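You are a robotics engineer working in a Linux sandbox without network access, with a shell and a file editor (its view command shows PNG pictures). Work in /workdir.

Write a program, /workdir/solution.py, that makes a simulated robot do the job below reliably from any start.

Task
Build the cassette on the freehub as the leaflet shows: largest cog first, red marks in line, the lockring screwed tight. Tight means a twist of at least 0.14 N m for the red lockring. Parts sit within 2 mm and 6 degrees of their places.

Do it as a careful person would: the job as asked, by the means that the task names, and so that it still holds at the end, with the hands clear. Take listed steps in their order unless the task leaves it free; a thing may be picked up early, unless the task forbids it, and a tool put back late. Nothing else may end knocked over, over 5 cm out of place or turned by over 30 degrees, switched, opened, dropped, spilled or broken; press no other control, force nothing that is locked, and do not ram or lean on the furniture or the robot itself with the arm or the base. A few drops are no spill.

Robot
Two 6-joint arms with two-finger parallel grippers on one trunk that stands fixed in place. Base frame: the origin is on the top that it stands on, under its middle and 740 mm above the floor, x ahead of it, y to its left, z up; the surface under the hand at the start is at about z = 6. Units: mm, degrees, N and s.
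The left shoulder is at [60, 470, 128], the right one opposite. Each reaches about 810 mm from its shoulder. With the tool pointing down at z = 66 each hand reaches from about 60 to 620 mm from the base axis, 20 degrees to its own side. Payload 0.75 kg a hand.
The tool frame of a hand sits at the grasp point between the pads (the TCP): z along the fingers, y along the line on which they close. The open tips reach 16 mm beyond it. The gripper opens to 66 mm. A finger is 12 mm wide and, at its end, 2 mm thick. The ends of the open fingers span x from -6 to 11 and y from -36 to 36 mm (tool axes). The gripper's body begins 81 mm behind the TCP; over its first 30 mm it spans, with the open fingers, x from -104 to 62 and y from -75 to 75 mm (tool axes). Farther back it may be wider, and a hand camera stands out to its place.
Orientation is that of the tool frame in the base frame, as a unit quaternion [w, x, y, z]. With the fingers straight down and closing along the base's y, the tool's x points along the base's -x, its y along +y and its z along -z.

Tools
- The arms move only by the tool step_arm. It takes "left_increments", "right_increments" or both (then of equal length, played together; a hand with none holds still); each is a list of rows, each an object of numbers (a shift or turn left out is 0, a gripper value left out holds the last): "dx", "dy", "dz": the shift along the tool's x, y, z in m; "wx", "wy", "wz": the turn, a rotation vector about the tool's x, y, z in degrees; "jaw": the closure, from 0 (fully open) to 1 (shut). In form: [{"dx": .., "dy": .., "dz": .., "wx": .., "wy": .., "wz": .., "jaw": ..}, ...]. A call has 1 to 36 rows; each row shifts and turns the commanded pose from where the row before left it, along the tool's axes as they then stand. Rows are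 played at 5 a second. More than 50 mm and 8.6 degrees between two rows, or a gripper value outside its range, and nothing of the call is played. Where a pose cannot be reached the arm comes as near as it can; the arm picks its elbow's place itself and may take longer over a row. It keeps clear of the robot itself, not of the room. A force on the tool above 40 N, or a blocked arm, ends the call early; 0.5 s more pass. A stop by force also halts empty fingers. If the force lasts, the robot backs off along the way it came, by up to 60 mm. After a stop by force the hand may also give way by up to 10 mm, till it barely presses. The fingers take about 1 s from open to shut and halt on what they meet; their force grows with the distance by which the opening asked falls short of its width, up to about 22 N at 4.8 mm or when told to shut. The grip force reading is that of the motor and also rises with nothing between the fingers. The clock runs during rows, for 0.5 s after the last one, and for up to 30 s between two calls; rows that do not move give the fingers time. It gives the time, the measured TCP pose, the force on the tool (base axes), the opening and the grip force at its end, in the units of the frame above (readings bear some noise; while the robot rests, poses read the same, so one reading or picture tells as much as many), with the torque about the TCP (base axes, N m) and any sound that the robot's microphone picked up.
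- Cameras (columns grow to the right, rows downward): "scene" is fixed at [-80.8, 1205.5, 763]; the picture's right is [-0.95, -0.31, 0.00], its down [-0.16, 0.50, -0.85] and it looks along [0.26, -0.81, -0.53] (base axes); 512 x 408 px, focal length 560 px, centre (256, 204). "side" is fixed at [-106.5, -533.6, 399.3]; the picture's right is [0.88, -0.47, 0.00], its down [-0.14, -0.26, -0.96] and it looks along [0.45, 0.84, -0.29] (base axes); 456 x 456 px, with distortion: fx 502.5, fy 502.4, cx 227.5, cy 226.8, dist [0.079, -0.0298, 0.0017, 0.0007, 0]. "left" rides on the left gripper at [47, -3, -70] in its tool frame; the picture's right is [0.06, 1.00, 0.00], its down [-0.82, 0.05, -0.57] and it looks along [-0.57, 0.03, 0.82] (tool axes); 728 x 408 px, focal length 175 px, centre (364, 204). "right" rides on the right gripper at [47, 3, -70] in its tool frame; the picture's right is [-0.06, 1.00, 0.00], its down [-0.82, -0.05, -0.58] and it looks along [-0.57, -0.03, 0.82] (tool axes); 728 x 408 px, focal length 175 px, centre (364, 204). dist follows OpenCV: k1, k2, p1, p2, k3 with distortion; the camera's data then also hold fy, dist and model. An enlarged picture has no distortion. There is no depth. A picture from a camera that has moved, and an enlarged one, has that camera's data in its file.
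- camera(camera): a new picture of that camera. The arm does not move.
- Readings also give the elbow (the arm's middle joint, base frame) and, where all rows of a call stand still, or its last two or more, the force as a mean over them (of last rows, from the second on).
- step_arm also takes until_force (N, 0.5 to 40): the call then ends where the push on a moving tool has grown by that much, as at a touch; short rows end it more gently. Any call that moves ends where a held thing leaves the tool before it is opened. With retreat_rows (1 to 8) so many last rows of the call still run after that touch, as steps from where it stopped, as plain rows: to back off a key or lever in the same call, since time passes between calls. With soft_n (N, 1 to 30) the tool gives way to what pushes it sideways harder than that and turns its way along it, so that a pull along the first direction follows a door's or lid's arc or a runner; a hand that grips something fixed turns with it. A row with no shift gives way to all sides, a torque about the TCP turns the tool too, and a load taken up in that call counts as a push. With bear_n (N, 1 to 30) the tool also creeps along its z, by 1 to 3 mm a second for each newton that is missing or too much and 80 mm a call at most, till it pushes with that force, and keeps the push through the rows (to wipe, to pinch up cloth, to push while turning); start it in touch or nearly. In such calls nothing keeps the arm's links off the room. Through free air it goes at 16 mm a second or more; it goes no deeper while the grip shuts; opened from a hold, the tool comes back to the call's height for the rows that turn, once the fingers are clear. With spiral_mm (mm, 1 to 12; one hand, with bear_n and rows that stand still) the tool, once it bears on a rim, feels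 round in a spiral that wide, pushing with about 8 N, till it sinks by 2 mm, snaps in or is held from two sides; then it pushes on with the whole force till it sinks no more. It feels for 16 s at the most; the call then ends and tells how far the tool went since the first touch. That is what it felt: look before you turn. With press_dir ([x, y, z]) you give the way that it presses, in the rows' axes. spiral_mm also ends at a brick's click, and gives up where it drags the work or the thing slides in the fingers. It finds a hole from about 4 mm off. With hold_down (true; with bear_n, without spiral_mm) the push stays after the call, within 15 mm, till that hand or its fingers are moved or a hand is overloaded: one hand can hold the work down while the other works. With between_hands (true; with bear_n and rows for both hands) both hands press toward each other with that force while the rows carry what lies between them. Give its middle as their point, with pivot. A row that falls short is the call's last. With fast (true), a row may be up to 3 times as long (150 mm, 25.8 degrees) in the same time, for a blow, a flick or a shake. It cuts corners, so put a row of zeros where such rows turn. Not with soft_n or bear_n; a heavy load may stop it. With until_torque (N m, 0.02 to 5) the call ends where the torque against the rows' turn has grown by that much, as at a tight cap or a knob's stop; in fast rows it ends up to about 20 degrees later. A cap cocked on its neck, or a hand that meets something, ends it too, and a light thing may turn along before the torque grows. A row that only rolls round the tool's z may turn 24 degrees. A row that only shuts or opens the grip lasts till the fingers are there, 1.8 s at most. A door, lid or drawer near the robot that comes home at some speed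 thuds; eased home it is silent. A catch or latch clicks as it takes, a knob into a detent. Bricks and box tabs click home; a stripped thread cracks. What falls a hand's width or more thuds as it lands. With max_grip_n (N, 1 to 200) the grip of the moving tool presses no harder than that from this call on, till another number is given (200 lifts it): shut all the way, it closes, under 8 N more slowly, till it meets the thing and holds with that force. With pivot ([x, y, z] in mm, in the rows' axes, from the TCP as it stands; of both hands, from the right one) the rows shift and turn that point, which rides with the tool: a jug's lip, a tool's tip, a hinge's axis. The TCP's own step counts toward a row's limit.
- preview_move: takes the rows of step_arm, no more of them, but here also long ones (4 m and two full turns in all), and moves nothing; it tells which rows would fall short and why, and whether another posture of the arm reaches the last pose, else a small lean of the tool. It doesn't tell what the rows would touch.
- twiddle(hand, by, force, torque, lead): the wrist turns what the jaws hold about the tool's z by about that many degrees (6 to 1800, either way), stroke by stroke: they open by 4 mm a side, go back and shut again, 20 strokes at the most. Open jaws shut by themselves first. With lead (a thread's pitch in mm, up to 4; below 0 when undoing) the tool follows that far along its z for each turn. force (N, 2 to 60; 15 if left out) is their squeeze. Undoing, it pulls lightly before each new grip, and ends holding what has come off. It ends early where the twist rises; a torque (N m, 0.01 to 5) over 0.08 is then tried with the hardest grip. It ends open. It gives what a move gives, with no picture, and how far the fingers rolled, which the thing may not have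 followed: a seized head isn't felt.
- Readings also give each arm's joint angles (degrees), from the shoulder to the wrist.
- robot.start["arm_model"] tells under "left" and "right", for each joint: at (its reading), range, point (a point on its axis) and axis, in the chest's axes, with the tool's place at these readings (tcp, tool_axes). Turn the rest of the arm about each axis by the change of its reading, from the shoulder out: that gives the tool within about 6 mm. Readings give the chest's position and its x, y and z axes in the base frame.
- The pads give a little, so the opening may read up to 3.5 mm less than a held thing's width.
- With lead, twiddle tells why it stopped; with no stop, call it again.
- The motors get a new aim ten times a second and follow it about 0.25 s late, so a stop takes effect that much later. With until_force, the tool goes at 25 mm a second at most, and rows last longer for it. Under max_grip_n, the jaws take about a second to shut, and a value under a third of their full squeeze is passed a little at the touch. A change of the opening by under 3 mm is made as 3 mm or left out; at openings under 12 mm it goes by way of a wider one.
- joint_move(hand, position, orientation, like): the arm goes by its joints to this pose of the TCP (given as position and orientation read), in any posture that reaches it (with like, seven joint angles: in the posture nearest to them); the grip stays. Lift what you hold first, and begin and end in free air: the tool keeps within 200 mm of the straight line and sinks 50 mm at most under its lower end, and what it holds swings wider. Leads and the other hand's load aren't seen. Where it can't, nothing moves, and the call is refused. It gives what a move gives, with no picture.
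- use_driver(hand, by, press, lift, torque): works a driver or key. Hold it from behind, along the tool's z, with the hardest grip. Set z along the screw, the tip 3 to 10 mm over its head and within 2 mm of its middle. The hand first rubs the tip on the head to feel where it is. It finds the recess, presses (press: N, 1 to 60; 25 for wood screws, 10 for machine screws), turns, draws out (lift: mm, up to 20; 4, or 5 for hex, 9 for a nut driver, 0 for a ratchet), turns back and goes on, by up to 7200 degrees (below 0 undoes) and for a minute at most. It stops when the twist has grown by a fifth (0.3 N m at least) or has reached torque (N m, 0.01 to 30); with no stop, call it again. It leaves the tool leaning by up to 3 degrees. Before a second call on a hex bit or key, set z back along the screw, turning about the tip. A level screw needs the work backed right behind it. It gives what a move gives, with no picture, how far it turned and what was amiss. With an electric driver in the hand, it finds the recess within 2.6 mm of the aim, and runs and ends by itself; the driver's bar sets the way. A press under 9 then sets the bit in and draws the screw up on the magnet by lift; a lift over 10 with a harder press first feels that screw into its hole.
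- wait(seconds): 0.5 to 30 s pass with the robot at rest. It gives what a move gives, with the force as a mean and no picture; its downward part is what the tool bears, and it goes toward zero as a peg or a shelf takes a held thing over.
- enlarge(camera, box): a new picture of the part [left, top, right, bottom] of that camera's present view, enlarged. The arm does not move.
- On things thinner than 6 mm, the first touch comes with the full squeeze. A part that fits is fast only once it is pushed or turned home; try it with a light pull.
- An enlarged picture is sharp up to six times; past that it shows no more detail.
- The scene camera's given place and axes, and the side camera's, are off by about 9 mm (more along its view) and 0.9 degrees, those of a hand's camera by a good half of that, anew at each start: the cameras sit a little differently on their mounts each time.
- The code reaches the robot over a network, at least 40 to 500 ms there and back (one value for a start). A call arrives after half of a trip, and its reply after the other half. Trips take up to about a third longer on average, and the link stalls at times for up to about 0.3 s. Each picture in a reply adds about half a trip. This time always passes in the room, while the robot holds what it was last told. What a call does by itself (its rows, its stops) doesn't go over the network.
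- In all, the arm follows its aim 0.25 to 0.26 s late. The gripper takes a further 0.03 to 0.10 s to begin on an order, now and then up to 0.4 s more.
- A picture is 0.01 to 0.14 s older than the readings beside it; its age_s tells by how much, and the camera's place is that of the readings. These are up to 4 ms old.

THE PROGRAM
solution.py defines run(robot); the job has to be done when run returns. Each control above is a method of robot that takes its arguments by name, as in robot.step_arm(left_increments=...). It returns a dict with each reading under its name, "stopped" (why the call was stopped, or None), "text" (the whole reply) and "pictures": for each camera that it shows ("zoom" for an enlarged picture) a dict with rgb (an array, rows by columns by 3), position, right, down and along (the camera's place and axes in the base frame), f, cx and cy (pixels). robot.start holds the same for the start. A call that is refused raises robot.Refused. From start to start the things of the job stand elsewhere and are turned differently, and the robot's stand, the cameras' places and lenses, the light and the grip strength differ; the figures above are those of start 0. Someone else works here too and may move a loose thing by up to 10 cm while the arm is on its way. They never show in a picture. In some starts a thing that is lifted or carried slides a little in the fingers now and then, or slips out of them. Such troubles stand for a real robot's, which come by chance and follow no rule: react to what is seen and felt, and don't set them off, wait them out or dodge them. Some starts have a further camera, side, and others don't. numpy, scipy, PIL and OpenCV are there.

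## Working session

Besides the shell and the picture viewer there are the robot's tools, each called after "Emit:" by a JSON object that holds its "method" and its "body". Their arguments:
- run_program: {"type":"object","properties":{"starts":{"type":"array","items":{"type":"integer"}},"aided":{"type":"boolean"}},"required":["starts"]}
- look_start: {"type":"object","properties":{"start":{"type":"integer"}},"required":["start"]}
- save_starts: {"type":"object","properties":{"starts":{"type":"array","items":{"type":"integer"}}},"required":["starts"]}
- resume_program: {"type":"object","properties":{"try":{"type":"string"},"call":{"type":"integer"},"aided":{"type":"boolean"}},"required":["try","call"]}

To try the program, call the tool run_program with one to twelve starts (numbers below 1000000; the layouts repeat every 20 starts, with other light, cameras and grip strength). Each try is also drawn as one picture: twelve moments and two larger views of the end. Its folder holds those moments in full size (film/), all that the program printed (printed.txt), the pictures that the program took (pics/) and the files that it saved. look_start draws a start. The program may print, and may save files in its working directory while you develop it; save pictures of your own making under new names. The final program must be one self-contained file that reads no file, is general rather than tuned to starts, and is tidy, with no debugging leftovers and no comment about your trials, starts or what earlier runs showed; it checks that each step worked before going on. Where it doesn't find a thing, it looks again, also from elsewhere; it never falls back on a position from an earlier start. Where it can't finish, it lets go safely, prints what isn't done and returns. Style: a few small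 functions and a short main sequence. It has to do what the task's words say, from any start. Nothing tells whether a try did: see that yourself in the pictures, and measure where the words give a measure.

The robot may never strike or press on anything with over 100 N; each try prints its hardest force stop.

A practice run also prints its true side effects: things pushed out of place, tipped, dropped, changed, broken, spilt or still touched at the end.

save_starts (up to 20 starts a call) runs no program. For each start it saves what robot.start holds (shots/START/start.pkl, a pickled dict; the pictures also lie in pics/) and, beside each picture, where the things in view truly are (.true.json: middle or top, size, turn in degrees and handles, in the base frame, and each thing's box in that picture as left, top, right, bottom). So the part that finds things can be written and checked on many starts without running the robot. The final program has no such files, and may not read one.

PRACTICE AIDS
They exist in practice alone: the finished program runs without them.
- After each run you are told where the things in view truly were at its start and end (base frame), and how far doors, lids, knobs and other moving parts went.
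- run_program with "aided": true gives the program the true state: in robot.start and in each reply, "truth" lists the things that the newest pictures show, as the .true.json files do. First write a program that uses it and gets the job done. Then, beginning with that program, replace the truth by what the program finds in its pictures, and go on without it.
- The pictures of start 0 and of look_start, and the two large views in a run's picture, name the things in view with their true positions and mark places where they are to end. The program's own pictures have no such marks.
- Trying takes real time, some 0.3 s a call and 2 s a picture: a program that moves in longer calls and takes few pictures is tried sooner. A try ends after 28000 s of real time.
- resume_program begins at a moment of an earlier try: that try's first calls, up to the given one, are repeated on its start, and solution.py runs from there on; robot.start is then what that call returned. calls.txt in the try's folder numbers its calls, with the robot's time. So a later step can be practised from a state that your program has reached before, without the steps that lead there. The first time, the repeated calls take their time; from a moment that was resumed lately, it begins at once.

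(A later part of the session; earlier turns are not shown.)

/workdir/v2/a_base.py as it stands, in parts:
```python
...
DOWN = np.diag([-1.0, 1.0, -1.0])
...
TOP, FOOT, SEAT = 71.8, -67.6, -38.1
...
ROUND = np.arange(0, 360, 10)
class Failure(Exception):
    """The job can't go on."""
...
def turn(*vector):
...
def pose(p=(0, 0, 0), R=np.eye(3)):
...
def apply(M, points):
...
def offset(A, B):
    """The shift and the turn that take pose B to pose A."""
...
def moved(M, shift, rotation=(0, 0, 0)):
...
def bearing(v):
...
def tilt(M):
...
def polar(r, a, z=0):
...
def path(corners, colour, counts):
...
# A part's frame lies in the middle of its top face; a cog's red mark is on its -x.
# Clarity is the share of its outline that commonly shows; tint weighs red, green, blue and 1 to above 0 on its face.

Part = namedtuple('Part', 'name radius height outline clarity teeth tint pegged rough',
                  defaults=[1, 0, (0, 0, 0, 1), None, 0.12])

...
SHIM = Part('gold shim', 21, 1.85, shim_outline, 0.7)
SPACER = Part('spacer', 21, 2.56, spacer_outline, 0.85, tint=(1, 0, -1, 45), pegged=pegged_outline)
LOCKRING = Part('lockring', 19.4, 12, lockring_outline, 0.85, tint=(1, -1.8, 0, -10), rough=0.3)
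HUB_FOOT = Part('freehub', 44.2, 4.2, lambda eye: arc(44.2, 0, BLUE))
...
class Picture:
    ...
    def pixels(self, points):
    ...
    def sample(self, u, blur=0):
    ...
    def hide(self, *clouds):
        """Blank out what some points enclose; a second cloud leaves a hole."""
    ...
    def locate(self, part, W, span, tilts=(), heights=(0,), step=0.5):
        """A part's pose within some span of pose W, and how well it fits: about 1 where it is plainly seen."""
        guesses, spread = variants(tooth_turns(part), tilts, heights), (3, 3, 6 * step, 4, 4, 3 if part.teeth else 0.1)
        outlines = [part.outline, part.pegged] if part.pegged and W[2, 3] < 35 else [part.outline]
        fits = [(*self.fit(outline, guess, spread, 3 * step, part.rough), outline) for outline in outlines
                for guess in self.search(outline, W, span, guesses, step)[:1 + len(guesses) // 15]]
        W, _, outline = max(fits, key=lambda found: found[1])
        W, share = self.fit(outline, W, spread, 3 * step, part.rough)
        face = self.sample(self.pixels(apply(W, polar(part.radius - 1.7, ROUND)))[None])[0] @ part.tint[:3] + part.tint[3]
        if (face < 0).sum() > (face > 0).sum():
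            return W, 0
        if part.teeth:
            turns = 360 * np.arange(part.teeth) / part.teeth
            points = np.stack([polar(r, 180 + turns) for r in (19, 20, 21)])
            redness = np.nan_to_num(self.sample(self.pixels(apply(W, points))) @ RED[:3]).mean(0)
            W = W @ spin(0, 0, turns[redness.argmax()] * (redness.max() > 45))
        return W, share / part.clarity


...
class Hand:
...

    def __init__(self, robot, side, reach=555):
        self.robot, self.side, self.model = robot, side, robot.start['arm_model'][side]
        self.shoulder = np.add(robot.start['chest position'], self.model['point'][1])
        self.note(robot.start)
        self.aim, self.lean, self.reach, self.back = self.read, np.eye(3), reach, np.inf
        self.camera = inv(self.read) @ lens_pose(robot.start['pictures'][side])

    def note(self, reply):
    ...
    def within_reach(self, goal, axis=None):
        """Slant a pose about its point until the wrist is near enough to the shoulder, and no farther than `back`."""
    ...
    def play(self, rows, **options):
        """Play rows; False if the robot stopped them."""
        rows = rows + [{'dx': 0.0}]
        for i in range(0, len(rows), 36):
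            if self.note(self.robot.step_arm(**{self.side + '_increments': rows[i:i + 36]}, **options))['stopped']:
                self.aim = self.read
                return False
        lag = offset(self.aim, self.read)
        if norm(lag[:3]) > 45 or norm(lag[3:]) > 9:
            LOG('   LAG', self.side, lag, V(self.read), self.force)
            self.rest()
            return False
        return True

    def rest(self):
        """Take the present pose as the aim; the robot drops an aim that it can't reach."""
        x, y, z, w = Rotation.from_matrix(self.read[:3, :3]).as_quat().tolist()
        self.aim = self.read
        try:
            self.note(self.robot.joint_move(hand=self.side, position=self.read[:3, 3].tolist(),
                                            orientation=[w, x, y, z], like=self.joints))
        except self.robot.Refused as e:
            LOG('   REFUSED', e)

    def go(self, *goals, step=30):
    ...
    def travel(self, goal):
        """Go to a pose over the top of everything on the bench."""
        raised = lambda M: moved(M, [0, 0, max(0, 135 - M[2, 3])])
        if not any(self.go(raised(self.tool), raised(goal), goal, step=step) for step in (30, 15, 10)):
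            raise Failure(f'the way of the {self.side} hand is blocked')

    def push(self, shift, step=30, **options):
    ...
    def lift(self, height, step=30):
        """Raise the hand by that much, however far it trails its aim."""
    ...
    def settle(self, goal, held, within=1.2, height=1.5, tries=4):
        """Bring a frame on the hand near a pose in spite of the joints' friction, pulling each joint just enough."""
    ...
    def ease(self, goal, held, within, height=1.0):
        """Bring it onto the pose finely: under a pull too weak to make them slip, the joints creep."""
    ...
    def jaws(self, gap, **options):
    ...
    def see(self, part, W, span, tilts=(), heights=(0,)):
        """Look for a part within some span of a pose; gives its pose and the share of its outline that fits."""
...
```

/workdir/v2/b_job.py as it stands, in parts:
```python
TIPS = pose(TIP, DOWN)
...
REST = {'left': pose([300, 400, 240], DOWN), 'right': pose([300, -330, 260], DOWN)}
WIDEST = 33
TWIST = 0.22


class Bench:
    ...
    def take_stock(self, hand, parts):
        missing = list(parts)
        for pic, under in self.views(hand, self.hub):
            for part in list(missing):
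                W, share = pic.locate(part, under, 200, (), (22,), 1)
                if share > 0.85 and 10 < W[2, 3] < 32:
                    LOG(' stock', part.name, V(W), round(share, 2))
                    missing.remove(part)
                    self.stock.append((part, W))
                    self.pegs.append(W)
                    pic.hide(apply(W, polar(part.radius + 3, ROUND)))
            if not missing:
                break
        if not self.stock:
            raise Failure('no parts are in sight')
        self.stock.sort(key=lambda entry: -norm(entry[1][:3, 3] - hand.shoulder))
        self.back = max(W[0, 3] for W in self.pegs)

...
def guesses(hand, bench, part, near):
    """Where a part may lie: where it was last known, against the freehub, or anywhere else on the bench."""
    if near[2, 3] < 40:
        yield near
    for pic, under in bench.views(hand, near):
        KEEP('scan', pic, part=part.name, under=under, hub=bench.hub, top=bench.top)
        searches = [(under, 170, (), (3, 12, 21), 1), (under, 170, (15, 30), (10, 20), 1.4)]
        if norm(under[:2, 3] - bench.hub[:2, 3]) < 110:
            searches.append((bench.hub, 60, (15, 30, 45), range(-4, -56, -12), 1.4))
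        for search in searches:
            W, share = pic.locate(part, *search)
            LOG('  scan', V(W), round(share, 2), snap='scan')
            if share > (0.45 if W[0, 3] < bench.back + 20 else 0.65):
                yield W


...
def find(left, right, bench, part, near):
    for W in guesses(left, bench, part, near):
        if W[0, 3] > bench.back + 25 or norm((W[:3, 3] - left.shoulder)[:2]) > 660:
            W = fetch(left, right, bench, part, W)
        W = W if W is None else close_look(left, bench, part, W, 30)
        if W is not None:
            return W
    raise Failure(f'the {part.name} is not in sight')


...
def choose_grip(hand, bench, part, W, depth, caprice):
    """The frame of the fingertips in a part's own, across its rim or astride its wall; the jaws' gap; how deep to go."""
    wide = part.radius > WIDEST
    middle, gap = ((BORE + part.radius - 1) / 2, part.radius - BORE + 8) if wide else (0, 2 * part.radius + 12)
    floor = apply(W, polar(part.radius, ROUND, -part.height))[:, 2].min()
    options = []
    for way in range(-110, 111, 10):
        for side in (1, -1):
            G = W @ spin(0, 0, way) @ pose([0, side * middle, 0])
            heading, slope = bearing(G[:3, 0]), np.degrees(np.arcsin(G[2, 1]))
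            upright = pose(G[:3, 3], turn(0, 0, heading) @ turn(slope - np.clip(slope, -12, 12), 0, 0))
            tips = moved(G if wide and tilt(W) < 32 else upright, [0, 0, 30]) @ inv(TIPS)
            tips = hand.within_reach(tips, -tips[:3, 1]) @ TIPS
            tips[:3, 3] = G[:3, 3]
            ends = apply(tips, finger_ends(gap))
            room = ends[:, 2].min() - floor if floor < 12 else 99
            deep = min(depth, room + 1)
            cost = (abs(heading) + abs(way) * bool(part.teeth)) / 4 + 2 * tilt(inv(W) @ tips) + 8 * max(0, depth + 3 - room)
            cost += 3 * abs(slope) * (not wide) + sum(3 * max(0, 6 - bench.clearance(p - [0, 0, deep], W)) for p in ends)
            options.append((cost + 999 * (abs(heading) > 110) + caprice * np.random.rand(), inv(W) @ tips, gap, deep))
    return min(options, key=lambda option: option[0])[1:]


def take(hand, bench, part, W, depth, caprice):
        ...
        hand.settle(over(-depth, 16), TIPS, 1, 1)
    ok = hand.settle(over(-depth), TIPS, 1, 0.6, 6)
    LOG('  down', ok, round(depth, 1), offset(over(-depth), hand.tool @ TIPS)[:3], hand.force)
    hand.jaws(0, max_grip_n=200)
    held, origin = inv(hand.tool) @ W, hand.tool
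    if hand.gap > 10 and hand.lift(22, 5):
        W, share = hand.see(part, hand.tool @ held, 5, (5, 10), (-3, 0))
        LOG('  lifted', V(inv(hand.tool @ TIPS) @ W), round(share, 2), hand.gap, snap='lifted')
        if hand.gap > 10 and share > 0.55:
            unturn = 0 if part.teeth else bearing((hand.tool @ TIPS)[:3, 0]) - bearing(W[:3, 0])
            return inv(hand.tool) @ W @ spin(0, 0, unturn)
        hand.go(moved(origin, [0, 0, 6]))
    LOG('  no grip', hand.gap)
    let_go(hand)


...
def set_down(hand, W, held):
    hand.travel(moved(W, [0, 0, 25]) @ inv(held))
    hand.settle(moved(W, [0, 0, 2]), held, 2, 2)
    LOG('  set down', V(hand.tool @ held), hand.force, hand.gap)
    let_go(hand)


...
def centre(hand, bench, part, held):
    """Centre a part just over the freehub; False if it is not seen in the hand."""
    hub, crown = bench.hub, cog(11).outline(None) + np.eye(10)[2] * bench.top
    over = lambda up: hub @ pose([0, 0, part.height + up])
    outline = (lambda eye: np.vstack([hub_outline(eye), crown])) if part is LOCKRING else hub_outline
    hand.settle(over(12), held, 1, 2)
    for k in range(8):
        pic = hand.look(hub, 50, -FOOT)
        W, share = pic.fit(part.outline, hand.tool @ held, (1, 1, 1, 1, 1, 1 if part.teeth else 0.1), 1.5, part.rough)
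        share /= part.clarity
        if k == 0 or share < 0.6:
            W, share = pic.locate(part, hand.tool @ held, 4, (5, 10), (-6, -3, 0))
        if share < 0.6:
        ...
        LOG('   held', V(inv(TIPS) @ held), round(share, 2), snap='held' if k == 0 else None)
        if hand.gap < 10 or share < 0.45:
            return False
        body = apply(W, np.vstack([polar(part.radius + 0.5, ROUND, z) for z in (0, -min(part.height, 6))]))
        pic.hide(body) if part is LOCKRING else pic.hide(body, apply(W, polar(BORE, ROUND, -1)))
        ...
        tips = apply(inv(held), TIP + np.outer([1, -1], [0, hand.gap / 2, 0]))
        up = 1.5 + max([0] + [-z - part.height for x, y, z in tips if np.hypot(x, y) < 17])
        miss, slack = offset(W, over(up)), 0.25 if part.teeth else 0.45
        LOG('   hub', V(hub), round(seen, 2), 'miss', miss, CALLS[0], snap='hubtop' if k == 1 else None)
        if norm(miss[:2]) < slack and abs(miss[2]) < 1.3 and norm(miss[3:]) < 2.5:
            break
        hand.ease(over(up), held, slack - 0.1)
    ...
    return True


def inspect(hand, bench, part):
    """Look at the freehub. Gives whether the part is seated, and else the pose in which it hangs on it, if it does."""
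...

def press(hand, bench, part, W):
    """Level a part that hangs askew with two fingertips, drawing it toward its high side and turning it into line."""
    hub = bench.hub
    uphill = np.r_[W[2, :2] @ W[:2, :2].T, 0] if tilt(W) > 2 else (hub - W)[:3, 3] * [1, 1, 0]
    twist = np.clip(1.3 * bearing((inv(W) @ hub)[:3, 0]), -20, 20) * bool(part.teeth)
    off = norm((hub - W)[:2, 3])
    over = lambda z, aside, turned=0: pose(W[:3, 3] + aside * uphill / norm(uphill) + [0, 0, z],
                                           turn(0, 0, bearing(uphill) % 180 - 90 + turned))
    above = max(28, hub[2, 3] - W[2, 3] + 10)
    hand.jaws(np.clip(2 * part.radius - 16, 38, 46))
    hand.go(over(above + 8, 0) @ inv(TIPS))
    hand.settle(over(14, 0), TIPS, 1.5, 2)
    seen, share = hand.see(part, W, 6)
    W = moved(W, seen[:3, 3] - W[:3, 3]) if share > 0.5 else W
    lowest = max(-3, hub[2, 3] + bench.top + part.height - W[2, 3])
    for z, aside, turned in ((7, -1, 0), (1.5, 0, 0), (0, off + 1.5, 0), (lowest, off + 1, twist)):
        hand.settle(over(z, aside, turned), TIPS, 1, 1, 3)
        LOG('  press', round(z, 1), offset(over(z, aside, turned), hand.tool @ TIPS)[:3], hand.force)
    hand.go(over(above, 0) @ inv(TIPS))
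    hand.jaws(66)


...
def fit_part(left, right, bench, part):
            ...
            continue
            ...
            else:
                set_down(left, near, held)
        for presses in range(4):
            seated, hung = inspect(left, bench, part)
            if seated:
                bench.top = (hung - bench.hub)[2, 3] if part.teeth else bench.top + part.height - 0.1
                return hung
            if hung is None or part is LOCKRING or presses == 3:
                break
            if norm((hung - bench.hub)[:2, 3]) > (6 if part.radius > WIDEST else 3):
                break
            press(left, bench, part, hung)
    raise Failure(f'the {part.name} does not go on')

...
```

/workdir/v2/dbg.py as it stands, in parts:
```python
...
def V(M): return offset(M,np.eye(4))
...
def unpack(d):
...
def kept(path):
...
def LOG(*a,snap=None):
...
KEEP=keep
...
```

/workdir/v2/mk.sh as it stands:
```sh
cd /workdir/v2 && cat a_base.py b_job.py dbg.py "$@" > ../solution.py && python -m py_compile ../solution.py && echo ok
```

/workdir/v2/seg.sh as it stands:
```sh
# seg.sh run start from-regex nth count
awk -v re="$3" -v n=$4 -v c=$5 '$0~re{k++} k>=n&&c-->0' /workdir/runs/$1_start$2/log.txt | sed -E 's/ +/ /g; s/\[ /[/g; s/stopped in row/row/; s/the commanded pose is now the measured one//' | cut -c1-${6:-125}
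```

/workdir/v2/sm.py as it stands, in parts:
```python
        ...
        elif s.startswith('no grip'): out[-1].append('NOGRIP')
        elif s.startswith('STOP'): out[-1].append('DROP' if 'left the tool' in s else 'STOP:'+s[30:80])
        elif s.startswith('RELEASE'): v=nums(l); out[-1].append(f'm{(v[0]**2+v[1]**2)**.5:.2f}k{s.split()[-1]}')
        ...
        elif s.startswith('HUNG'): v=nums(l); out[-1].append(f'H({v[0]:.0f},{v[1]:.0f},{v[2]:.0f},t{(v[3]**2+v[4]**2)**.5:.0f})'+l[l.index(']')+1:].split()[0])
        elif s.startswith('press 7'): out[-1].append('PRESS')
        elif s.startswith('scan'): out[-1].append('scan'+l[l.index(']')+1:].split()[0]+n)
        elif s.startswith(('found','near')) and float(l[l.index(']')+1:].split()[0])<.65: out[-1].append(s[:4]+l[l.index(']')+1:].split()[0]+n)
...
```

View /workdir/view/out.png

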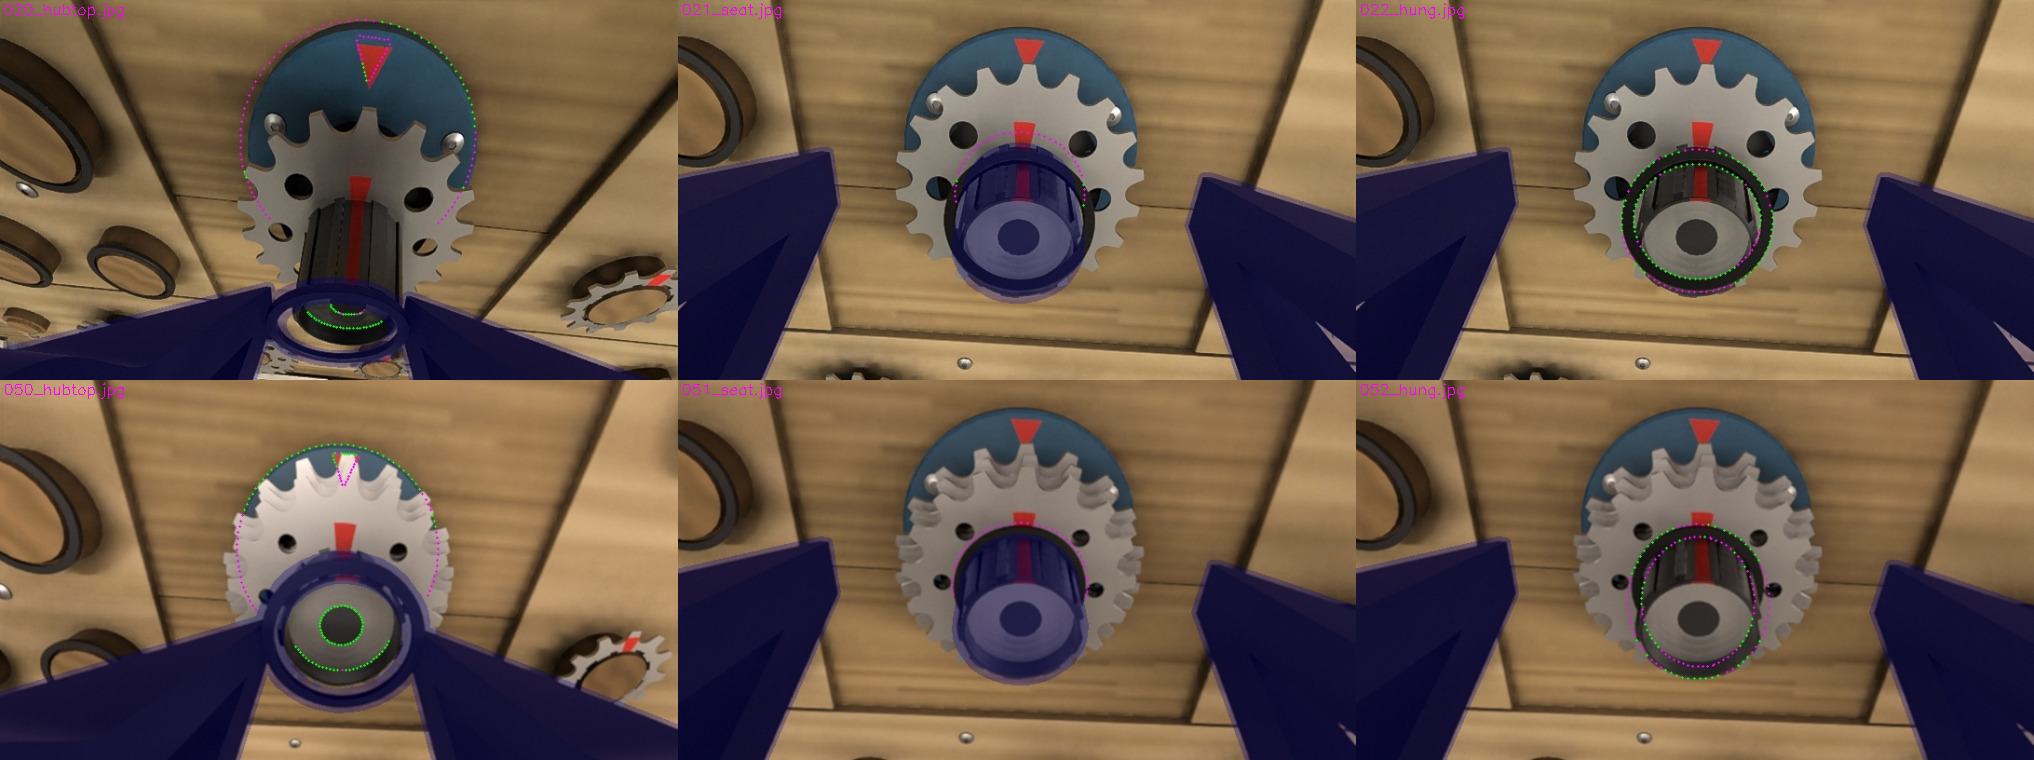

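```bash
cd /workdir; cat > v2/bias.py <<'E'
import sys,re,glob
import numpy as np
np.set_printoptions(precision=2,suppress=True,linewidth=200)
def nums(l,k=0):
    s=re.findall(r'\[([^\]]*)\]',l)[k]; return np.array([float(x) for x in re.findall(r'-?\d+\.\d*',s)])
D={}
for r in sys.argv[1:]:
  for d in sorted(glob.glob(f'/workdir/runs/{r}_start*')):
    cur=None
    for l in open(d+'/log.txt'):
        s=l.strip()
        if s.startswith('lifted'): cur=dict(l=nums(l),h=[],hub=[],q=[])
        elif s.startswith('held') and cur: cur['h'].append(nums(l)); cur['q'].append(float(l[l.index(']')+1:].split()[0]))
        elif s.startswith('hub') and 'miss' in s and cur: cur['hub'].append(np.r_[nums(l),float(l[l.index(']')+1:].split()[0])])
        elif s.startswith('RELEASE') and cur:
            p=s.split()[1][:2]; cur['p']='wide' if p in('19','18','17','16') else 'cog' if p[0]=='1' else p; cur['m']=nums(l); cur['d']=d[-7:]; rel=cur; cur=None; D.setdefault(rel['p'],[]).append(rel); rel['hung']=0
        elif s.startswith('HUNG'): rel['hung']=1
for k,v in D.items():
    v=[c for c in v if abs(c['l'][4])<20]
    a=np.array([c['h'][0]-c['l'] for c in v]); b=np.array([c['h'][-1]-c['h'][0] for c in v]); h=np.array([c['hub'][-1]-c['hub'][0] for c in v])
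    print(k,len(v),'hung',sum(c['hung'] for c in v),'\n k0-lift',np.median(a,0),a.std(0),'\n last-k0',np.median(b,0),b.std(0),'\n hub last-k0',np.median(h,0),h.std(0),'q',np.median([c['q'][-1] for c in v]),np.median([c['hub'][-1][6] for c in v]))
    if k=='sp':
        for c,x,y in zip(v,a,b):
            if c['hung']: print('   ',c['d'],c['l'][:5],x[:5],y[:5],c['q'][-1],c['hub'][-1][6],c['m'][:3])
E
python v2/bias.py 039 038 037
```

```text
go 14 hung 4 
 k0-lift [ 0.   -0.01 -0.03 -0.02  0.   -0.01] [ 0.06  0.02  0.09  0.11  0.19 18.02] 
 last-k0 [-0.04  0.    0.08  0.02  0.02  0.  ] [0.1  0.02 0.15 0.1  0.17 0.  ] 
 hub last-k0 [-0.09  0.05 -0.12  0.03  0.03  0.04  0.  ] [0.19 0.19 0.18 0.07 0.06 0.12 0.01] q 1.335 0.94
wide 56 hung 21 
 k0-lift [-0.02 -0.01  0.01 -0.02  0.02  0.01] [0.37 0.06 0.88 1.54 0.23 0.67] 
 last-k0 [-0.01  0.02 -0.05 -0.05  0.   -0.01] [0.45 0.04 0.14 0.42 0.34 1.15] 
 hub last-k0 [-0.03  0.08  0.08  0.01 -0.03  0.   -0.02] [0.25 0.22 0.36 0.11 0.11 0.12 0.05] q 0.87 0.795
sp 59 hung 8 
 k0-lift [-0.02 -0.01  0.05  0.03  0.11 -0.09] [ 0.26  0.02  0.36  2.24  0.26 14.07] 
 last-k0 [-0.03  0.    0.02  0.01 -0.08  0.  ] [0.04 0.02 0.06 0.07 0.15 0.01] 
 hub last-k0 [ 0.06  0.   -0.09  0.    0.01  0.07  0.  ] [0.29 0.21 0.23 0.11 0.12 0.18 0.05] q 0.99 0.68
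    start22 [ 0.81  0.02 10.97 -0.46  0.17] [ 0.   -0.05  0.07  0.29  0.08] [ 0.    0.03  0.01  0.04 -0.54] 0.91 0.66 [-0.08  0.19  0.84]
    start23 [ 3.37  0.09  8.01  5.39 16.26] [ 0.    0.02  0.01 -5.96  0.5 ] [-0.08 -0.03  0.09  0.03  0.05] 1.03 0.82 [-0.04  0.1   0.02]
    start23 [ 1.23  0.15  6.66  3.29 12.48] [-0.06  0.01  0.09 -3.48  0.38] [-0.09 -0.01  0.16  0.03  0.15] 0.98 0.77 [-0.28  0.18  0.48]
    start25 [ 1.27  0.02  7.84  2.55 12.48] [-0.06 -0.01  0.11 -2.28  0.33] [-0.01  0.    0.04  0.06 -0.01] 0.97 0.69 [-0.03  0.1   0.45]
    start25 [-0.49  0.    2.48  0.28  3.58] [-0.05 -0.01  0.1  -0.16 -0.03] [-0.03 -0.02  0.03  0.    0.05] 1.01 0.66 [-0.13  0.06 -1.15]
    start25 [-1.12  0.13  7.5  -0.16 -0.66] [-0.01 -0.02  0.03  0.15  0.02] [-0.04 -0.01  0.06  0.06  0.18] 1.04 0.62 [-0.27 -0.04  0.61]
    start28 [-2.13  0.18  6.19 -0.84 -0.55] [0.   0.   0.1  0.04 0.24] [-0.05 -0.01  0.03  0.04  0.02] 0.96 0.65 [-0.42  0.14 -0.64]
    start29 [2.15 0.   7.91 0.92 0.61] [ 0.    0.01  0.03  0.01 -0.06] [-0.03  0.01  0.02 -0.05  0.07] 0.97 0.71 [-0.29  0.07  0.66]
cog 33 hung 1 
 k0-lift [-0.12 -0.02  0.03  0.03 -0.26 -0.02] [0.2  0.03 0.23 0.33 0.63 0.85] 
 last-k0 [ 0.02  0.   -0.06  0.05 -0.1   0.02] [0.12 0.03 0.19 0.25 0.84 0.11] 
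 hub last-k0 [-0.01  0.04  0.04  0.01  0.01  0.08  0.02] [0.28 0.2  0.25 0.07 0.13 0.18 0.04] q 0.69 0.77
lo 2 hung 0 
 k0-lift [ -0.39  -0.08   0.6   -0.09   0.57 -59.91] [0.44 0.07 0.72 0.51 0.81 0.04] 
 last-k0 [-0.02  0.03 -0.02 -0.24  0.    0.  ] [0.11 0.01 0.23 0.18 0.42 0.  ] 
 hub last-k0 [-0.2  -0.06  0.57  0.15 -0.28 -0.01 -0.05] [0.31 0.   0.44 0.08 0.11 0.04 0.01] q 0.99 0.46
```

```bash
cd /workdir; cat > v2/dist.py <<'E'
import sys,re,glob
import numpy as np
D={}
for r in sys.argv[1:]:
  for d in sorted(glob.glob(f'/workdir/runs/{r}_start*')):
    p=None
    for l in open(d+'/log.txt'):
        m=re.match(r'(\d+-tooth cog|spacer|gold shim|lockring) (\d+) ([\d.]+) (\d+)',l); s=l.strip()
        if m: p=m.group(1)[:2]; att=int(m.group(2)); p='wide' if p in('19','18','17','16') else 'cog' if p[0]=='1' else p
        elif p and att<=(1 if p=='wide' else 0) and s.split()[0] in('found','near','lifted','SEAT','held'):
            D.setdefault((p,s.split()[0]),[]).append(float(l[l.index(']')+1:].split()[0]))
for k in sorted(D):
    v=np.sort(D[k]); print(k,len(v),np.percentile(v,[0,2,5,10,50]).round(2), v[v<.45].round(2).tolist() if k[1]=='SEAT' else '')
E
python v2/dist.py 039 038 037
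```

```text
('cog', 'SEAT') 35 [0.35 0.5  0.6  0.64 0.68] [0.35]
('cog', 'found') 34 [0.95 0.96 0.96 0.97 0.99] 
('cog', 'held') 101 [0.53 0.57 0.58 0.61 0.68] 
('cog', 'lifted') 34 [0.62 0.64 0.65 0.65 0.77] 
('cog', 'near') 68 [0.66 0.66 0.68 0.74 0.87] 
('go', 'SEAT') 17 [0.   0.   0.   0.   0.64] [0.0, 0.0, 0.0]
('go', 'found') 16 [1.31 1.33 1.35 1.39 1.43] 
('go', 'held') 32 [0.98 0.99 1.   1.02 1.31] 
('go', 'lifted') 14 [1.   1.02 1.04 1.06 1.17] 
('go', 'near') 32 [1.24 1.26 1.29 1.34 1.4 ] 
('lo', 'found') 7 [0.8  0.81 0.84 0.87 0.99] 
('lo', 'held') 12 [0.67 0.67 0.68 0.68 0.93] 
('lo', 'lifted') 6 [0.52 0.55 0.6  0.68 0.94] 
('lo', 'near') 13 [0.   0.2  0.49 0.82 0.96] 
('sp', 'SEAT') 70 [0.   0.02 0.03 0.07 0.33] [0.0, 0.01, 0.03, 0.03, 0.04, 0.04, 0.06, 0.07, 0.07, 0.11, 0.26, 0.26, 0.28, 0.28, 0.28, 0.28, 0.29, 0.29, 0.29, 0.29, 0.31, 0.31, 0.31, 0.31, 0.31, 0.31, 0.32, 0.32, 0.32, 0.32, 0.32, 0.32, 0.32, 0.32, 0.33, 0.33, 0.33, 0.33, 0.33, 0.33, 0.33, 0.33, 0.33, 0.33, 0.35, 0.35, 0.35, 0.35, 0.35, 0.35, 0.35, 0.35, 0.36, 0.36, 0.36, 0.38, 0.38, 0.38, 0.38, 0.39, 0.39, 0.39, 0.39, 0.39, 0.39, 0.43, 0.43, 0.44]
('sp', 'found') 73 [0.44 0.46 0.5  0.76 1.12] 
('sp', 'held') 153 [0.89 0.91 0.92 0.93 1.03] 
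('sp', 'lifted') 62 [0.9  0.97 0.99 1.02 1.12] 
('sp', 'near') 135 [0.36 0.57 1.05 1.08 1.12] 
('wide', 'SEAT') 71 [0.06 0.06 0.08 0.08 0.76] [0.06, 0.06, 0.07, 0.07, 0.08, 0.08, 0.08, 0.08, 0.08, 0.1, 0.1, 0.1, 0.1, 0.1, 0.12, 0.12, 0.13, 0.13, 0.15, 0.16, 0.17, 0.29]
('wide', 'found') 107 [0.16 0.9  0.93 0.97 1.  ] 
('wide', 'held') 162 [0.72 0.75 0.76 0.8  0.87] 
('wide', 'lifted') 53 [0.72 0.78 0.79 0.8  0.88] 
('wide', 'near') 111 [0.47 0.8  0.84 0.87 0.95] 
```

```bash
cd /workdir; cat v2/a_base.py v2/b_job.py v2/dbg.py > /tmp/S.py; cat > dev/col.py <<'E'
import sys; sys.path.insert(0,'/tmp')
from S import *
import glob
for d in sorted(glob.glob('/workdir/runs/039_start*')):
    K=kept(d+'/kept.pkl'); out=[]
    for tag,n in (('over',2),('found',2),('near',2)):
        for k in [k for k in K if k['tag']==tag and k['part']=='spacer'][:n*3:3]:
            pic=unpack(k['pic'])
            W,q=pic.locate(SPACER,k['W'],4 if tag=='over' else 22,(),(-5,0,5) if tag!='over' else (0,),0.8)
            f=pic.sample(pic.pixels(apply(W,polar(19.4,ROUND)))[None])[0]
            out.append(f'{tag[0]}{q:.2f}{np.nanmedian(f,0).round().astype(int)}')
    print(d[-2:],' '.join(out))
E
python dev/col.py
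```

```text
20 o1.09[41 37 33] o1.12[35 32 29]
21 o0.89[31 29 25] o0.96[43 40 36] n0.25[40 39 37] n0.21[36 31 28]
22 o1.13[34 30 27] o0.95[32 29 27] f0.61[131 104  71] f0.42[71 66 63] n0.34[115  88  56] n0.50[115  91  59]
23 o0.97[49 45 43] o1.05[34 32 29]
24 o1.11[24 23 20] o0.91[28 27 24] f0.69[135 114  79] f0.66[132 112  77] n0.40[69 54 34] n0.50[47 45 44]
25 o1.08[32 29 24] o0.97[31 28 22]
26 o1.04[34 33 29] o1.09[42 42 37] f0.47[144 118  77] f0.56[86 86 80] n0.41[64 62 59] n0.59[62 62 58]
27 o1.09[40 37 33] o0.79[38 37 33]
28 o1.13[28 24 21] o0.93[25 22 18] f0.32[103  79  51] f0.59[116  87  57] n0.51[105  78  50] n0.46[93 69 45]
29 o1.12[34 31 28] o1.10[37 33 30]
```

```bash
cd /workdir; tail -22 runs/039_start20/log.txt | sed -E 's/ +/ /g; s/\[ /[/g' | cut -c1-200; echo; grep -A14 "scan.*1.02 #142" runs/039_start25/log.txt | sed -E 's/ +/ /g; s/\[ /[/g' | cut -c1-200; cat v2/x5.py; for s in 23 27 29; do grep -E "scan.* (0\.9|1\.)" runs/039_start$s/log.txt | tail -1;  grep -E "stroke|turned|final" runs/039_start$s/log.txt | sed -E 's/ +/ /g; s/\[ /[/g' | cut -c1-150 | tail -5; done
```

```text
 scan [308.31 224.26 33.01 -43.97 -0.62 2.43] 0 #117
 scan [234.19 107.09 2.41 0.96 0.28 -0. ] 0 #118
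 scan [233.8 42.56 16.77 16.78 1.6 0.21] 0 #119
 scan [295.61 231.16 32.29 36.46 -29.25 2.55] 0 #120
 scan [464.61 40.21 4.48 1.29 1.42 0. ] 0 #121
 scan [368.88 97.34 6.35 7.22 -11.95 0.03] 0 #122
 scan [352.22 461.79 21.22 -0.09 0.61 -0. ] 0 #123
 scan [349.72 463.53 11.05 14.24 25. 0.05] 0 #124
 scan [250.48 353.87 4.9 0.62 -0.56 -0. ] 0 #125
 scan [243.41 355.54 18.8 6.73 12.76 0.07] 0 #126
 scan [448.15 -61.4 12.33 -1.07 0.17 0. ] 1.02 #127
 found [445.43 -67. 14.3 -0.74 0.4 -0. ] 0.93 #128
 near [446.48 -62.95 15.13 -0.87 -1.7 -0.04] 0.82 grip [0. 0. 0. 0.71 -40.4 -0.26] 
 near [447.98 -62.24 15.92 -0.94 -1.03 -0.02] 0.93 grip [0. 0. 0. 0.71 -40.4 -0.26] #129
 down False 8.0 [1.14 2.79 -3.18] [-0.6 -3.8 -3. ] 
 lifted [2.78 -0.08 2.44 8.1 37.46 -2.9 ] 0.52 38.1 #130
 no grip 38.1 
lockring 1 1864.9 958 
 LAG left [-145. 462.7 148.3 -0.19 41.88 0.07] [445. -62.7 91.7 0. 140.99 0.45] [-3.9 8.1 0.8] 
 LAG left [-142. 458.3 164.3 -2.38 40.42 1.06] [442. -58.3 75.7 1.2 142.41 3.31] [4.6 -9.9 -5.1] 
 LAG left [-75.1 279.3 152.3 -2.69 23.96 1.14] [375.1 120.7 87.7 1.45 158.86 4.04] [8. -13.4 -1.9] 
FAILED the way of the left hand is blocked 

 scan [439.48 -60.95 11.44 3.04 -3.79 0.01] 1.02 #142
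 found [434.03 -59.3 10.77 3.5 -5.35 -0.02] 1.0 #143
 LAG left [-5.47 -0.44 -5.09 13.16 -5.43 16.76] [430.1 -64.5 61.6 -20.43 145.96 -5.22] [1.6 -4.9 0.3] 
 LAG left [-2.77 -2.11 -7.09 12.11 -5.55 16.37] [429.2 -61.9 50.1 -20.47 146.36 -3.39] [-0.4 -1.8 1.9] 
 near [441.12 -51.62 15.94 3.2 1.14 0.18] 0 grip [0. 0. -0. 8.46 -32.93 29.23] #144
lockring 1 3398.2 1707 
 found [424.08 -49.79 8.42 36.44 -11.12 0.65] 0 #145
 scan [418.38 -35.87 13.19 -0.95 -1.76 0. ] 0 #146
 scan [413.32 -33.66 20.01 -14.46 -1.06 0.14] 0 #147
 scan [331.36 -158.13 1.34 -0.75 -0.99 -0. ] 0 #148
 scan [331.95 -150.27 9.84 -3.6 29.96 0.99] 0 #149
 scan [309.54 -43.65 2.85 0.85 2.63 0. ] 0 #150
 scan [240.4 -143.36 20.74 14.45 23.47 -0.21] 0 #151
 scan [451.67 45.07 13.2 4.91 -0.4 0.01] 0 #152
 scan [363.23 101.62 9.36 4.43 -10.79 -0.18] 0 #153
_fp=fit_part
def fit_part(l,r,b,p):
    if p is not LOCKRING: return _fp(l,r,b,p)
    b.top=-2; return _fp(l,r,b,p)
PARTS[0]=1
  scan [ 435.02 -128.64   13.     -1.75   -0.15   -0.  ] 1.12 #146
 turned 836.2 [0.21, 0.01, 0.12] [1.9 -3.5 4.7] [] 
 stroke [305.87 158.8 76.84 -0.02 -0.18 0.14] 0.94 37.8 False 23.5 [-0.33, -0.31, 0.06] [-6.3 7.3 -0.2] [] #159
 turned 1087.9 [0.06, -0.05, -0.33] [1.2 -0.8 0. ] ['stopped in row 21 (left hand): the torque grew by the amount asked; the commanded pose is now the
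 stroke [305.84 158.67 76.14 0. -0.25 0.14] 0.94 38.0 True 3.8999999999999773 [-0.36, -0.24, 0.02] [-3.7 6.1 -2.7] ['stopped in row 3 (left hand): the
 final True 
  scan [548.6  -76.15   7.69  -1.7   -1.12  -0.  ] 0.98 #135
 turned 836.3 [0.47, 0.25, 0.08] [-0.6 -3.6 5.3] [] 
 stroke [309.35 210.58 75.63 -0.45 -0.38 0.89] 0.94 37.8 False 23.900000000000006 [0.27, 0.21, 0.03] [5.9 -8.2 -1.2] [] #148
 turned 1085.9 [0.02, 0.18, -0.28] [3.1 -1.6 2.7] ['stopped in row 21 (left hand): the torque grew by the amount asked; the commanded pose is now the 
 stroke [309.68 210.46 75.15 -0.58 -0.44 0.89] 0.92 37.2 True 2.9000000000000057 [0.3, 0.19, -0.04] [3.2 -4.2 2.7] ['stopped in row 3 (left hand): the
 final True 
  scan [416.16 -67.15   8.84  -1.14  -0.13  -0.01] 0.93 #128
 turned 835.9 [0.31, 0.2, 0.03] [2.8 -6.2 0.1] [] 
 stroke [305.91 210.37 77.58 -0.22 0.24 1.86] 0.96 38.0 False 24.10000000000001 [-0.12, -0.41, 0.03] [-7.3 5.6 0.9] [] #138
 turned 1097.3 [-0.14, 0.01, -0.24] [0.6 0.3 -0.4] ['stopped in row 22 (left hand): the torque grew by the amount asked; the commanded pose is now the
 stroke [306.19 209.99 77.1 -0.57 -0.35 1.86] 0.9 37.4 True 7.900000000000006 [0.1, -0.03, -0.03] [-0.1 0.9 1.1] ['stopped in row 5 (left hand): the t
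 final True 
```

```bash
cd /workdir/v2; cp a_base.py a_base_v6.py; cp b_job.py b_job_v6.py; python - <<'E'
import re
a=open('a_base.py').read(); b=open('b_job.py').read()
def rep(s,x,y):
    assert s.count(x)==1,(s.count(x),x); return s.replace(x,y)
a=rep(a,"tint weighs red, green, blue and 1 to above 0 on its face.","each tint weighs red, green, blue and 1 to above 0 on its face.")
a=rep(a,"defaults=[1, 0, (0, 0, 0, 1), None, 0.12]","defaults=[1, 0, [(0, 0, 0, 1)], None, 0.12]")
a=rep(a,"tint=(1, 0, -1, 45)","tints=[(1, 0, -1, 45), (-1, 0, 1.2, 22)]")
a=rep(a,"tint=(1, -1.8, 0, -10)","tints=[(1, -1.8, 0, -10)]")
a=rep(a,"teeth tint pegged","teeth tints pegged")
a=rep(a,"""        face = self.sample(self.pixels(apply(W, polar(part.radius - 1.7, ROUND)))[None])[0] @ part.tint[:3] + part.tint[3]
""","""        colours = self.sample(self.pixels(apply(W, polar(part.radius - 1.7, ROUND)))[None])[0]
        face = np.min([colours @ tint[:3] + tint[3] for tint in part.tints], 0)
""")
a=rep(a,"""    def rest(self):
        \"\"\"Take the present pose as the aim; the robot drops an aim that it can't reach.\"\"\"
        x, y, z, w = Rotation.from_matrix(self.read[:3, :3]).as_quat().tolist()
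        self.aim = self.read
        try:
            self.note(self.robot.joint_move(hand=self.side, position=self.read[:3, 3].tolist(),
                                            orientation=[w, x, y, z], like=self.joints))
        except self.robot.Refused as e:
            LOG('   REFUSED', e)
""","""    def swing(self, aim):
        \"\"\"Go to a pose by the joints. That also sets the aim anew, which the robot drops where it can't reach it.\"\"\"
        x, y, z, w = Rotation.from_matrix(aim[:3, :3]).as_quat().tolist()
        try:
            reply = self.robot.joint_move(hand=self.side, position=aim[:3, 3].tolist(), orientation=[w, x, y, z], like=self.joints)
            self.aim = self.read if self.note(reply)['stopped'] else aim
        except self.robot.Refused as e:
            LOG('   REFUSED', e)
            self.aim = self.read
""")
a=rep(a,"            self.rest()\n","            self.swing(self.read)\n")
a=rep(a,"""        if not any(self.go(raised(self.tool), raised(goal), goal, step=step) for step in (30, 15, 10)):
            raise Failure(f'the way of the {self.side} hand is blocked')
""","""        for step in (30, 15, 10):
            if self.go(raised(self.tool), raised(goal), goal, step=step):
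                return
            inward = (self.shoulder - self.read[:3, 3]) * [1, 1, 0]
            self.swing(moved(self.read, 20 * inward / norm(inward) + [0, 0, 40]))
        raise Failure(f'the way of the {self.side} hand is blocked')
""")
a=rep(a,"reach=555","reach=565")
b=rep(b,"""                    LOG(' stock', part.name, V(W), round(share, 2))
                    missing.remove(part)
                    self.stock.append((part, W))
                    self.pegs.append(W)
                    pic.hide(apply(W, polar(part.radius + 3, ROUND)))
""","""                    pic.hide(apply(W, polar(part.radius + 3, ROUND)))
                    if all(norm((W - peg)[:2, 3]) > 35 for peg in self.pegs):
                        LOG(' stock', part.name, V(W), round(share, 2))
                        missing.remove(part)
                        self.stock.append((part, W))
                        self.pegs.append(W)
""")
b=rep(b,"""        KEEP('scan', pic,""","""        pic.hide(apply(bench.hub, np.vstack([polar(21, ROUND, z) for z in (SEAT, bench.top)])))
        KEEP('scan', pic,""")
b=rep(b,"""        if W[0, 3] > bench.back + 25 or norm((W[:3, 3] - left.shoulder)[:2]) > 660:
""","""        if W[0, 3] > bench.back + 25 or W[1, 3] < 0 and tilt(left.within_reach(pose(W[:3, 3], DOWN))) > SLANT:
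""")
b=rep(b,"WIDEST = 33\n","WIDEST = 33\nSLANT = 12\n")
b=rep(b,"cost + 999 * (abs(heading) > 110)","cost + 999 * (abs(heading) > 110 or tilt(tips) > 39)")
b=rep(b,"hand.settle(moved(W, [0, 0, 2]), held, 2, 2)","hand.settle(moved(W, [0, 0, 1]), held, 1, 1, 6)")
b=rep(b,"if hand.gap > 10 and share > 0.55:","if hand.gap > 10 and share > 0.45:")
b=rep(b,"""    over = lambda up: hub @ pose([0, 0, part.height + up])
""","""    over = lambda up: hub @ pose([0.15 * (not part.teeth), 0, part.height + up])
""")
b=rep(b,"""        up = 1.5 + max([0] + [-z - part.height for x, y, z in tips if np.hypot(x, y) < 17])
        miss, slack = offset(W, over(up)), 0.25 if part.teeth else 0.45
""","""        up = 1.5 + max([0] + [-z - part.height for x, y, z in tips if np.hypot(x, y) < 17])
        if part in (SHIM, SPACER) and norm((W - hub)[:2, 3]) < 1.2:
            up = -0.5
        miss, slack = offset(W, over(up)), 0.45 if part is LOCKRING else 0.25 if part.teeth else 0.3
""")
b=rep(b,"""def press(hand, bench, part, W):
    \"\"\"Level a part that hangs askew with two fingertips, drawing it toward its high side and turning it into line.\"\"\"
    hub = bench.hub
    uphill = np.r_[W[2, :2] @ W[:2, :2].T, 0] if tilt(W) > 2 else (hub - W)[:3, 3] * [1, 1, 0]
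    twist = np.clip(1.3 * bearing((inv(W) @ hub)[:3, 0]), -20, 20) * bool(part.teeth)
    off = norm((hub - W)[:2, 3])
    over = lambda z, aside, turned=0: pose(W[:3, 3] + aside * uphill / norm(uphill) + [0, 0, z],
                                           turn(0, 0, bearing(uphill) % 180 - 90 + turned))
    above = max(28, hub[2, 3] - W[2, 3] + 10)
    hand.jaws(np.clip(2 * part.radius - 16, 38, 46))
    hand.go(over(above + 8, 0) @ inv(TIPS))
    hand.settle(over(14, 0), TIPS, 1.5, 2)
    seen, share = hand.see(part, W, 6)
    W = moved(W, seen[:3, 3] - W[:3, 3]) if share > 0.5 else W
""","""def slope_frame(hub, W):
    \"\"\"A level frame on the freehub's top whose y runs up or down the slope of a pose, and the way uphill.\"\"\"
    way = bearing(W[2, :2] @ W[:2, :2].T if tilt(W) > 2 else (hub - W)[:2, 3])
    return pose(hub[:3, 3], turn(0, 0, way % 180 - 90)), polar(1, [way])[0]


def spread(hand, hub, W):
    \"\"\"Open the fingers within a part that has caught on the freehub's top, and so draw its high side over the rim.\"\"\"
    frame, uphill = slope_frame(hub, W)
    hand.go(moved(frame, [0, 0, 45]) @ inv(TIPS))
    hand.jaws(4)
    hand.settle(moved(frame, -4 * uphill + [0, 0, 8]), TIPS, 1.5, 2)
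    hand.settle(moved(frame, [0, 0, 1.2]), TIPS, 0.8, 0.5, 6)
    LOG('  spread', offset(frame, hand.tool @ TIPS)[:3], hand.force)
    hand.jaws(31)
    hand.lift(20)


def press(hand, bench, part, W):
    \"\"\"Level a part that hangs askew with two fingertips, drawing it toward its high side and turning it into line.\"\"\"
    hub, (frame, uphill) = bench.hub, slope_frame(bench.hub, W)
    twist = np.clip(1.3 * bearing((inv(W) @ hub)[:3, 0]), -20, 20) * bool(part.teeth)
    W = W if part.teeth else moved(frame, [0, 0, np.clip((W - hub)[2, 3], bench.top, -4)])
    off = norm((hub - W)[:2, 3]) + bool(part.teeth)
    over = lambda z, aside, turned=0: pose(W[:3, 3] + aside * uphill + [0, 0, z], turn(0, 0, turned) @ frame[:3, :3])
    above = max(28, hub[2, 3] - W[2, 3] + 10)
    hand.jaws(np.clip(2 * part.radius - 16, 38, 46))
    hand.go(over(above + 8, 0) @ inv(TIPS))
    hand.settle(over(14, 0), TIPS, 1.5, 2)
    if part.teeth:
        seen, share = hand.see(part, W, 6)
        W = moved(W, seen[:3, 3] - W[:3, 3]) if share > 0.5 else W
""")
b=rep(b,"((7, -1, 0), (1.5, 0, 0), (0, off + 1.5, 0), (lowest, off + 1, twist))","((7, -1, 0), (1.5, 0, 0), (0, off + 0.5, 0), (lowest, off, twist))")
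b=rep(b,"""        for presses in range(4):
            seated, hung = inspect(left, bench, part)
            if seated:
                bench.top = (hung - bench.hub)[2, 3] if part.teeth else bench.top + part.height - 0.1
                return hung
            if hung is None or part is LOCKRING or presses == 3:
                break
            if norm((hung - bench.hub)[:2, 3]) > (6 if part.radius > WIDEST else 3):
                break
            press(left, bench, part, hung)
""","""        for presses in range(7):
            seated, hung = inspect(left, bench, part)
            if seated:
                bench.top = (hung - bench.hub)[2, 3] if part.teeth else bench.top + part.height - 0.1
                return hung
            unseen = hung is None and (presses > 1 or norm((near - bench.hub)[:2, 3]) > 45)
            if unseen or part is LOCKRING or presses == 6:
                break
            W = bench.hub @ pose([0, 0, -4], turn(0, -15, 0)) if hung is None else hung
            W = moved(W, 0, [0, 0, 90 * (presses % 2) * (hung is None or not part.teeth)])
            caught = hung is None or tilt(W) > 25 or norm((W - bench.hub)[:2, 3]) > 5
            if caught or not part.teeth:
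                spread(left, bench.hub, W)
            if not caught or not part.teeth:
                press(left, bench, part, W)
            left.jaws(66)
""")
b=rep(b,"""    hand.go(over(above, 0) @ inv(TIPS))
    hand.jaws(66)
""","""    hand.go(over(above, 0) @ inv(TIPS))
""")
open('a_base.py','w').write(a); open('b_job.py','w').write(b)
E
sed -i "s/elif s.startswith('press 7'): out\[-1\].append('PRESS')/elif s.startswith('press 7'): out[-1].append('PRESS')\n        elif s.startswith('spread'): out[-1].append('SPREAD')\n        elif s.startswith('set down'): out[-1].append('SETDOWN')\n        elif s.startswith('LAG'): out[-1].append('LAG')/" sm.py
sed -i "s/elif s.startswith('scan'): out\[-1\].append/elif s.startswith('scan') and float(l[l.index(']')+1:].split()[0])>.44: out[-1].append/; s/'STOP:'+s\[30:80\]/'TQ' if 'torque' in s else 'STOP:'+s[36:60]/" sm.py
python - <<'E'
import sys
sys.path.insert(0,'/tmp')
import os; os.system('cat /workdir/v2/a_base.py /workdir/v2/b_job.py /workdir/v2/dbg.py > /tmp/S.py')
from S import *
class H(Hand):
    def __init__(s,sh,reach): s.shoulder=np.array(sh,float); s.lean=np.eye(3); s.reach=reach; s.back=np.inf
L=H([60,470,128],565); R=H([60,-470,128],580)
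for p in [(365,-40),(365,-90),(295,-90),(225,-90),(455,45),(455,-5),(416,-67),(440,-62),(435,-128),(365,-20),(365,30)]:
    print(p,round(tilt(L.within_reach(pose([*p,22],DOWN)))),round(tilt(R.within_reach(pose([*p,22],DOWN)))))
E
```

```text
(365, -40) 11 0
(365, -90) 23 0
(295, -90) 15 0
(225, -90) 8 0
(455, 45) 7 22
(455, -5) 18 11
(416, -67) 25 0
(440, -62) 28 0
(435, -128) 40 0
(365, -20) 6 0
(365, 30) 0 4
```

```bash
cd /workdir/v2; cat > ed.py <<'E'
class Ed:
    def __init__(s,f): s.f='/workdir/v2/'+f; s.t=open(s.f).read()
    def __call__(s,x,y):
        assert s.t.count(x)==1,(s.t.count(x),x); s.t=s.t.replace(x,y); open(s.f,'w').write(s.t)
a=Ed('a_base.py'); b=Ed('b_job.py')
E
python - <<'E'
from ed import *
b("SLANT = 12","SLANT = 24")
b("""        if part in (SHIM, SPACER) and norm((W - hub)[:2, 3]) < 1.2:
            up = -0.5
""","""        if k and part in (SHIM, SPACER) and norm((W - hub)[:2, 3]) < 1.3:
            up = -0.4
""")
b("""        hand.ease(over(up), held, slack - 0.1)
""","""        hand.ease(over(up), held, slack - 0.1) if k else hand.settle(over(up), held, 0.7, 1, 7)
""")
E
sh mk.sh x5.py
```

```text
ok
```

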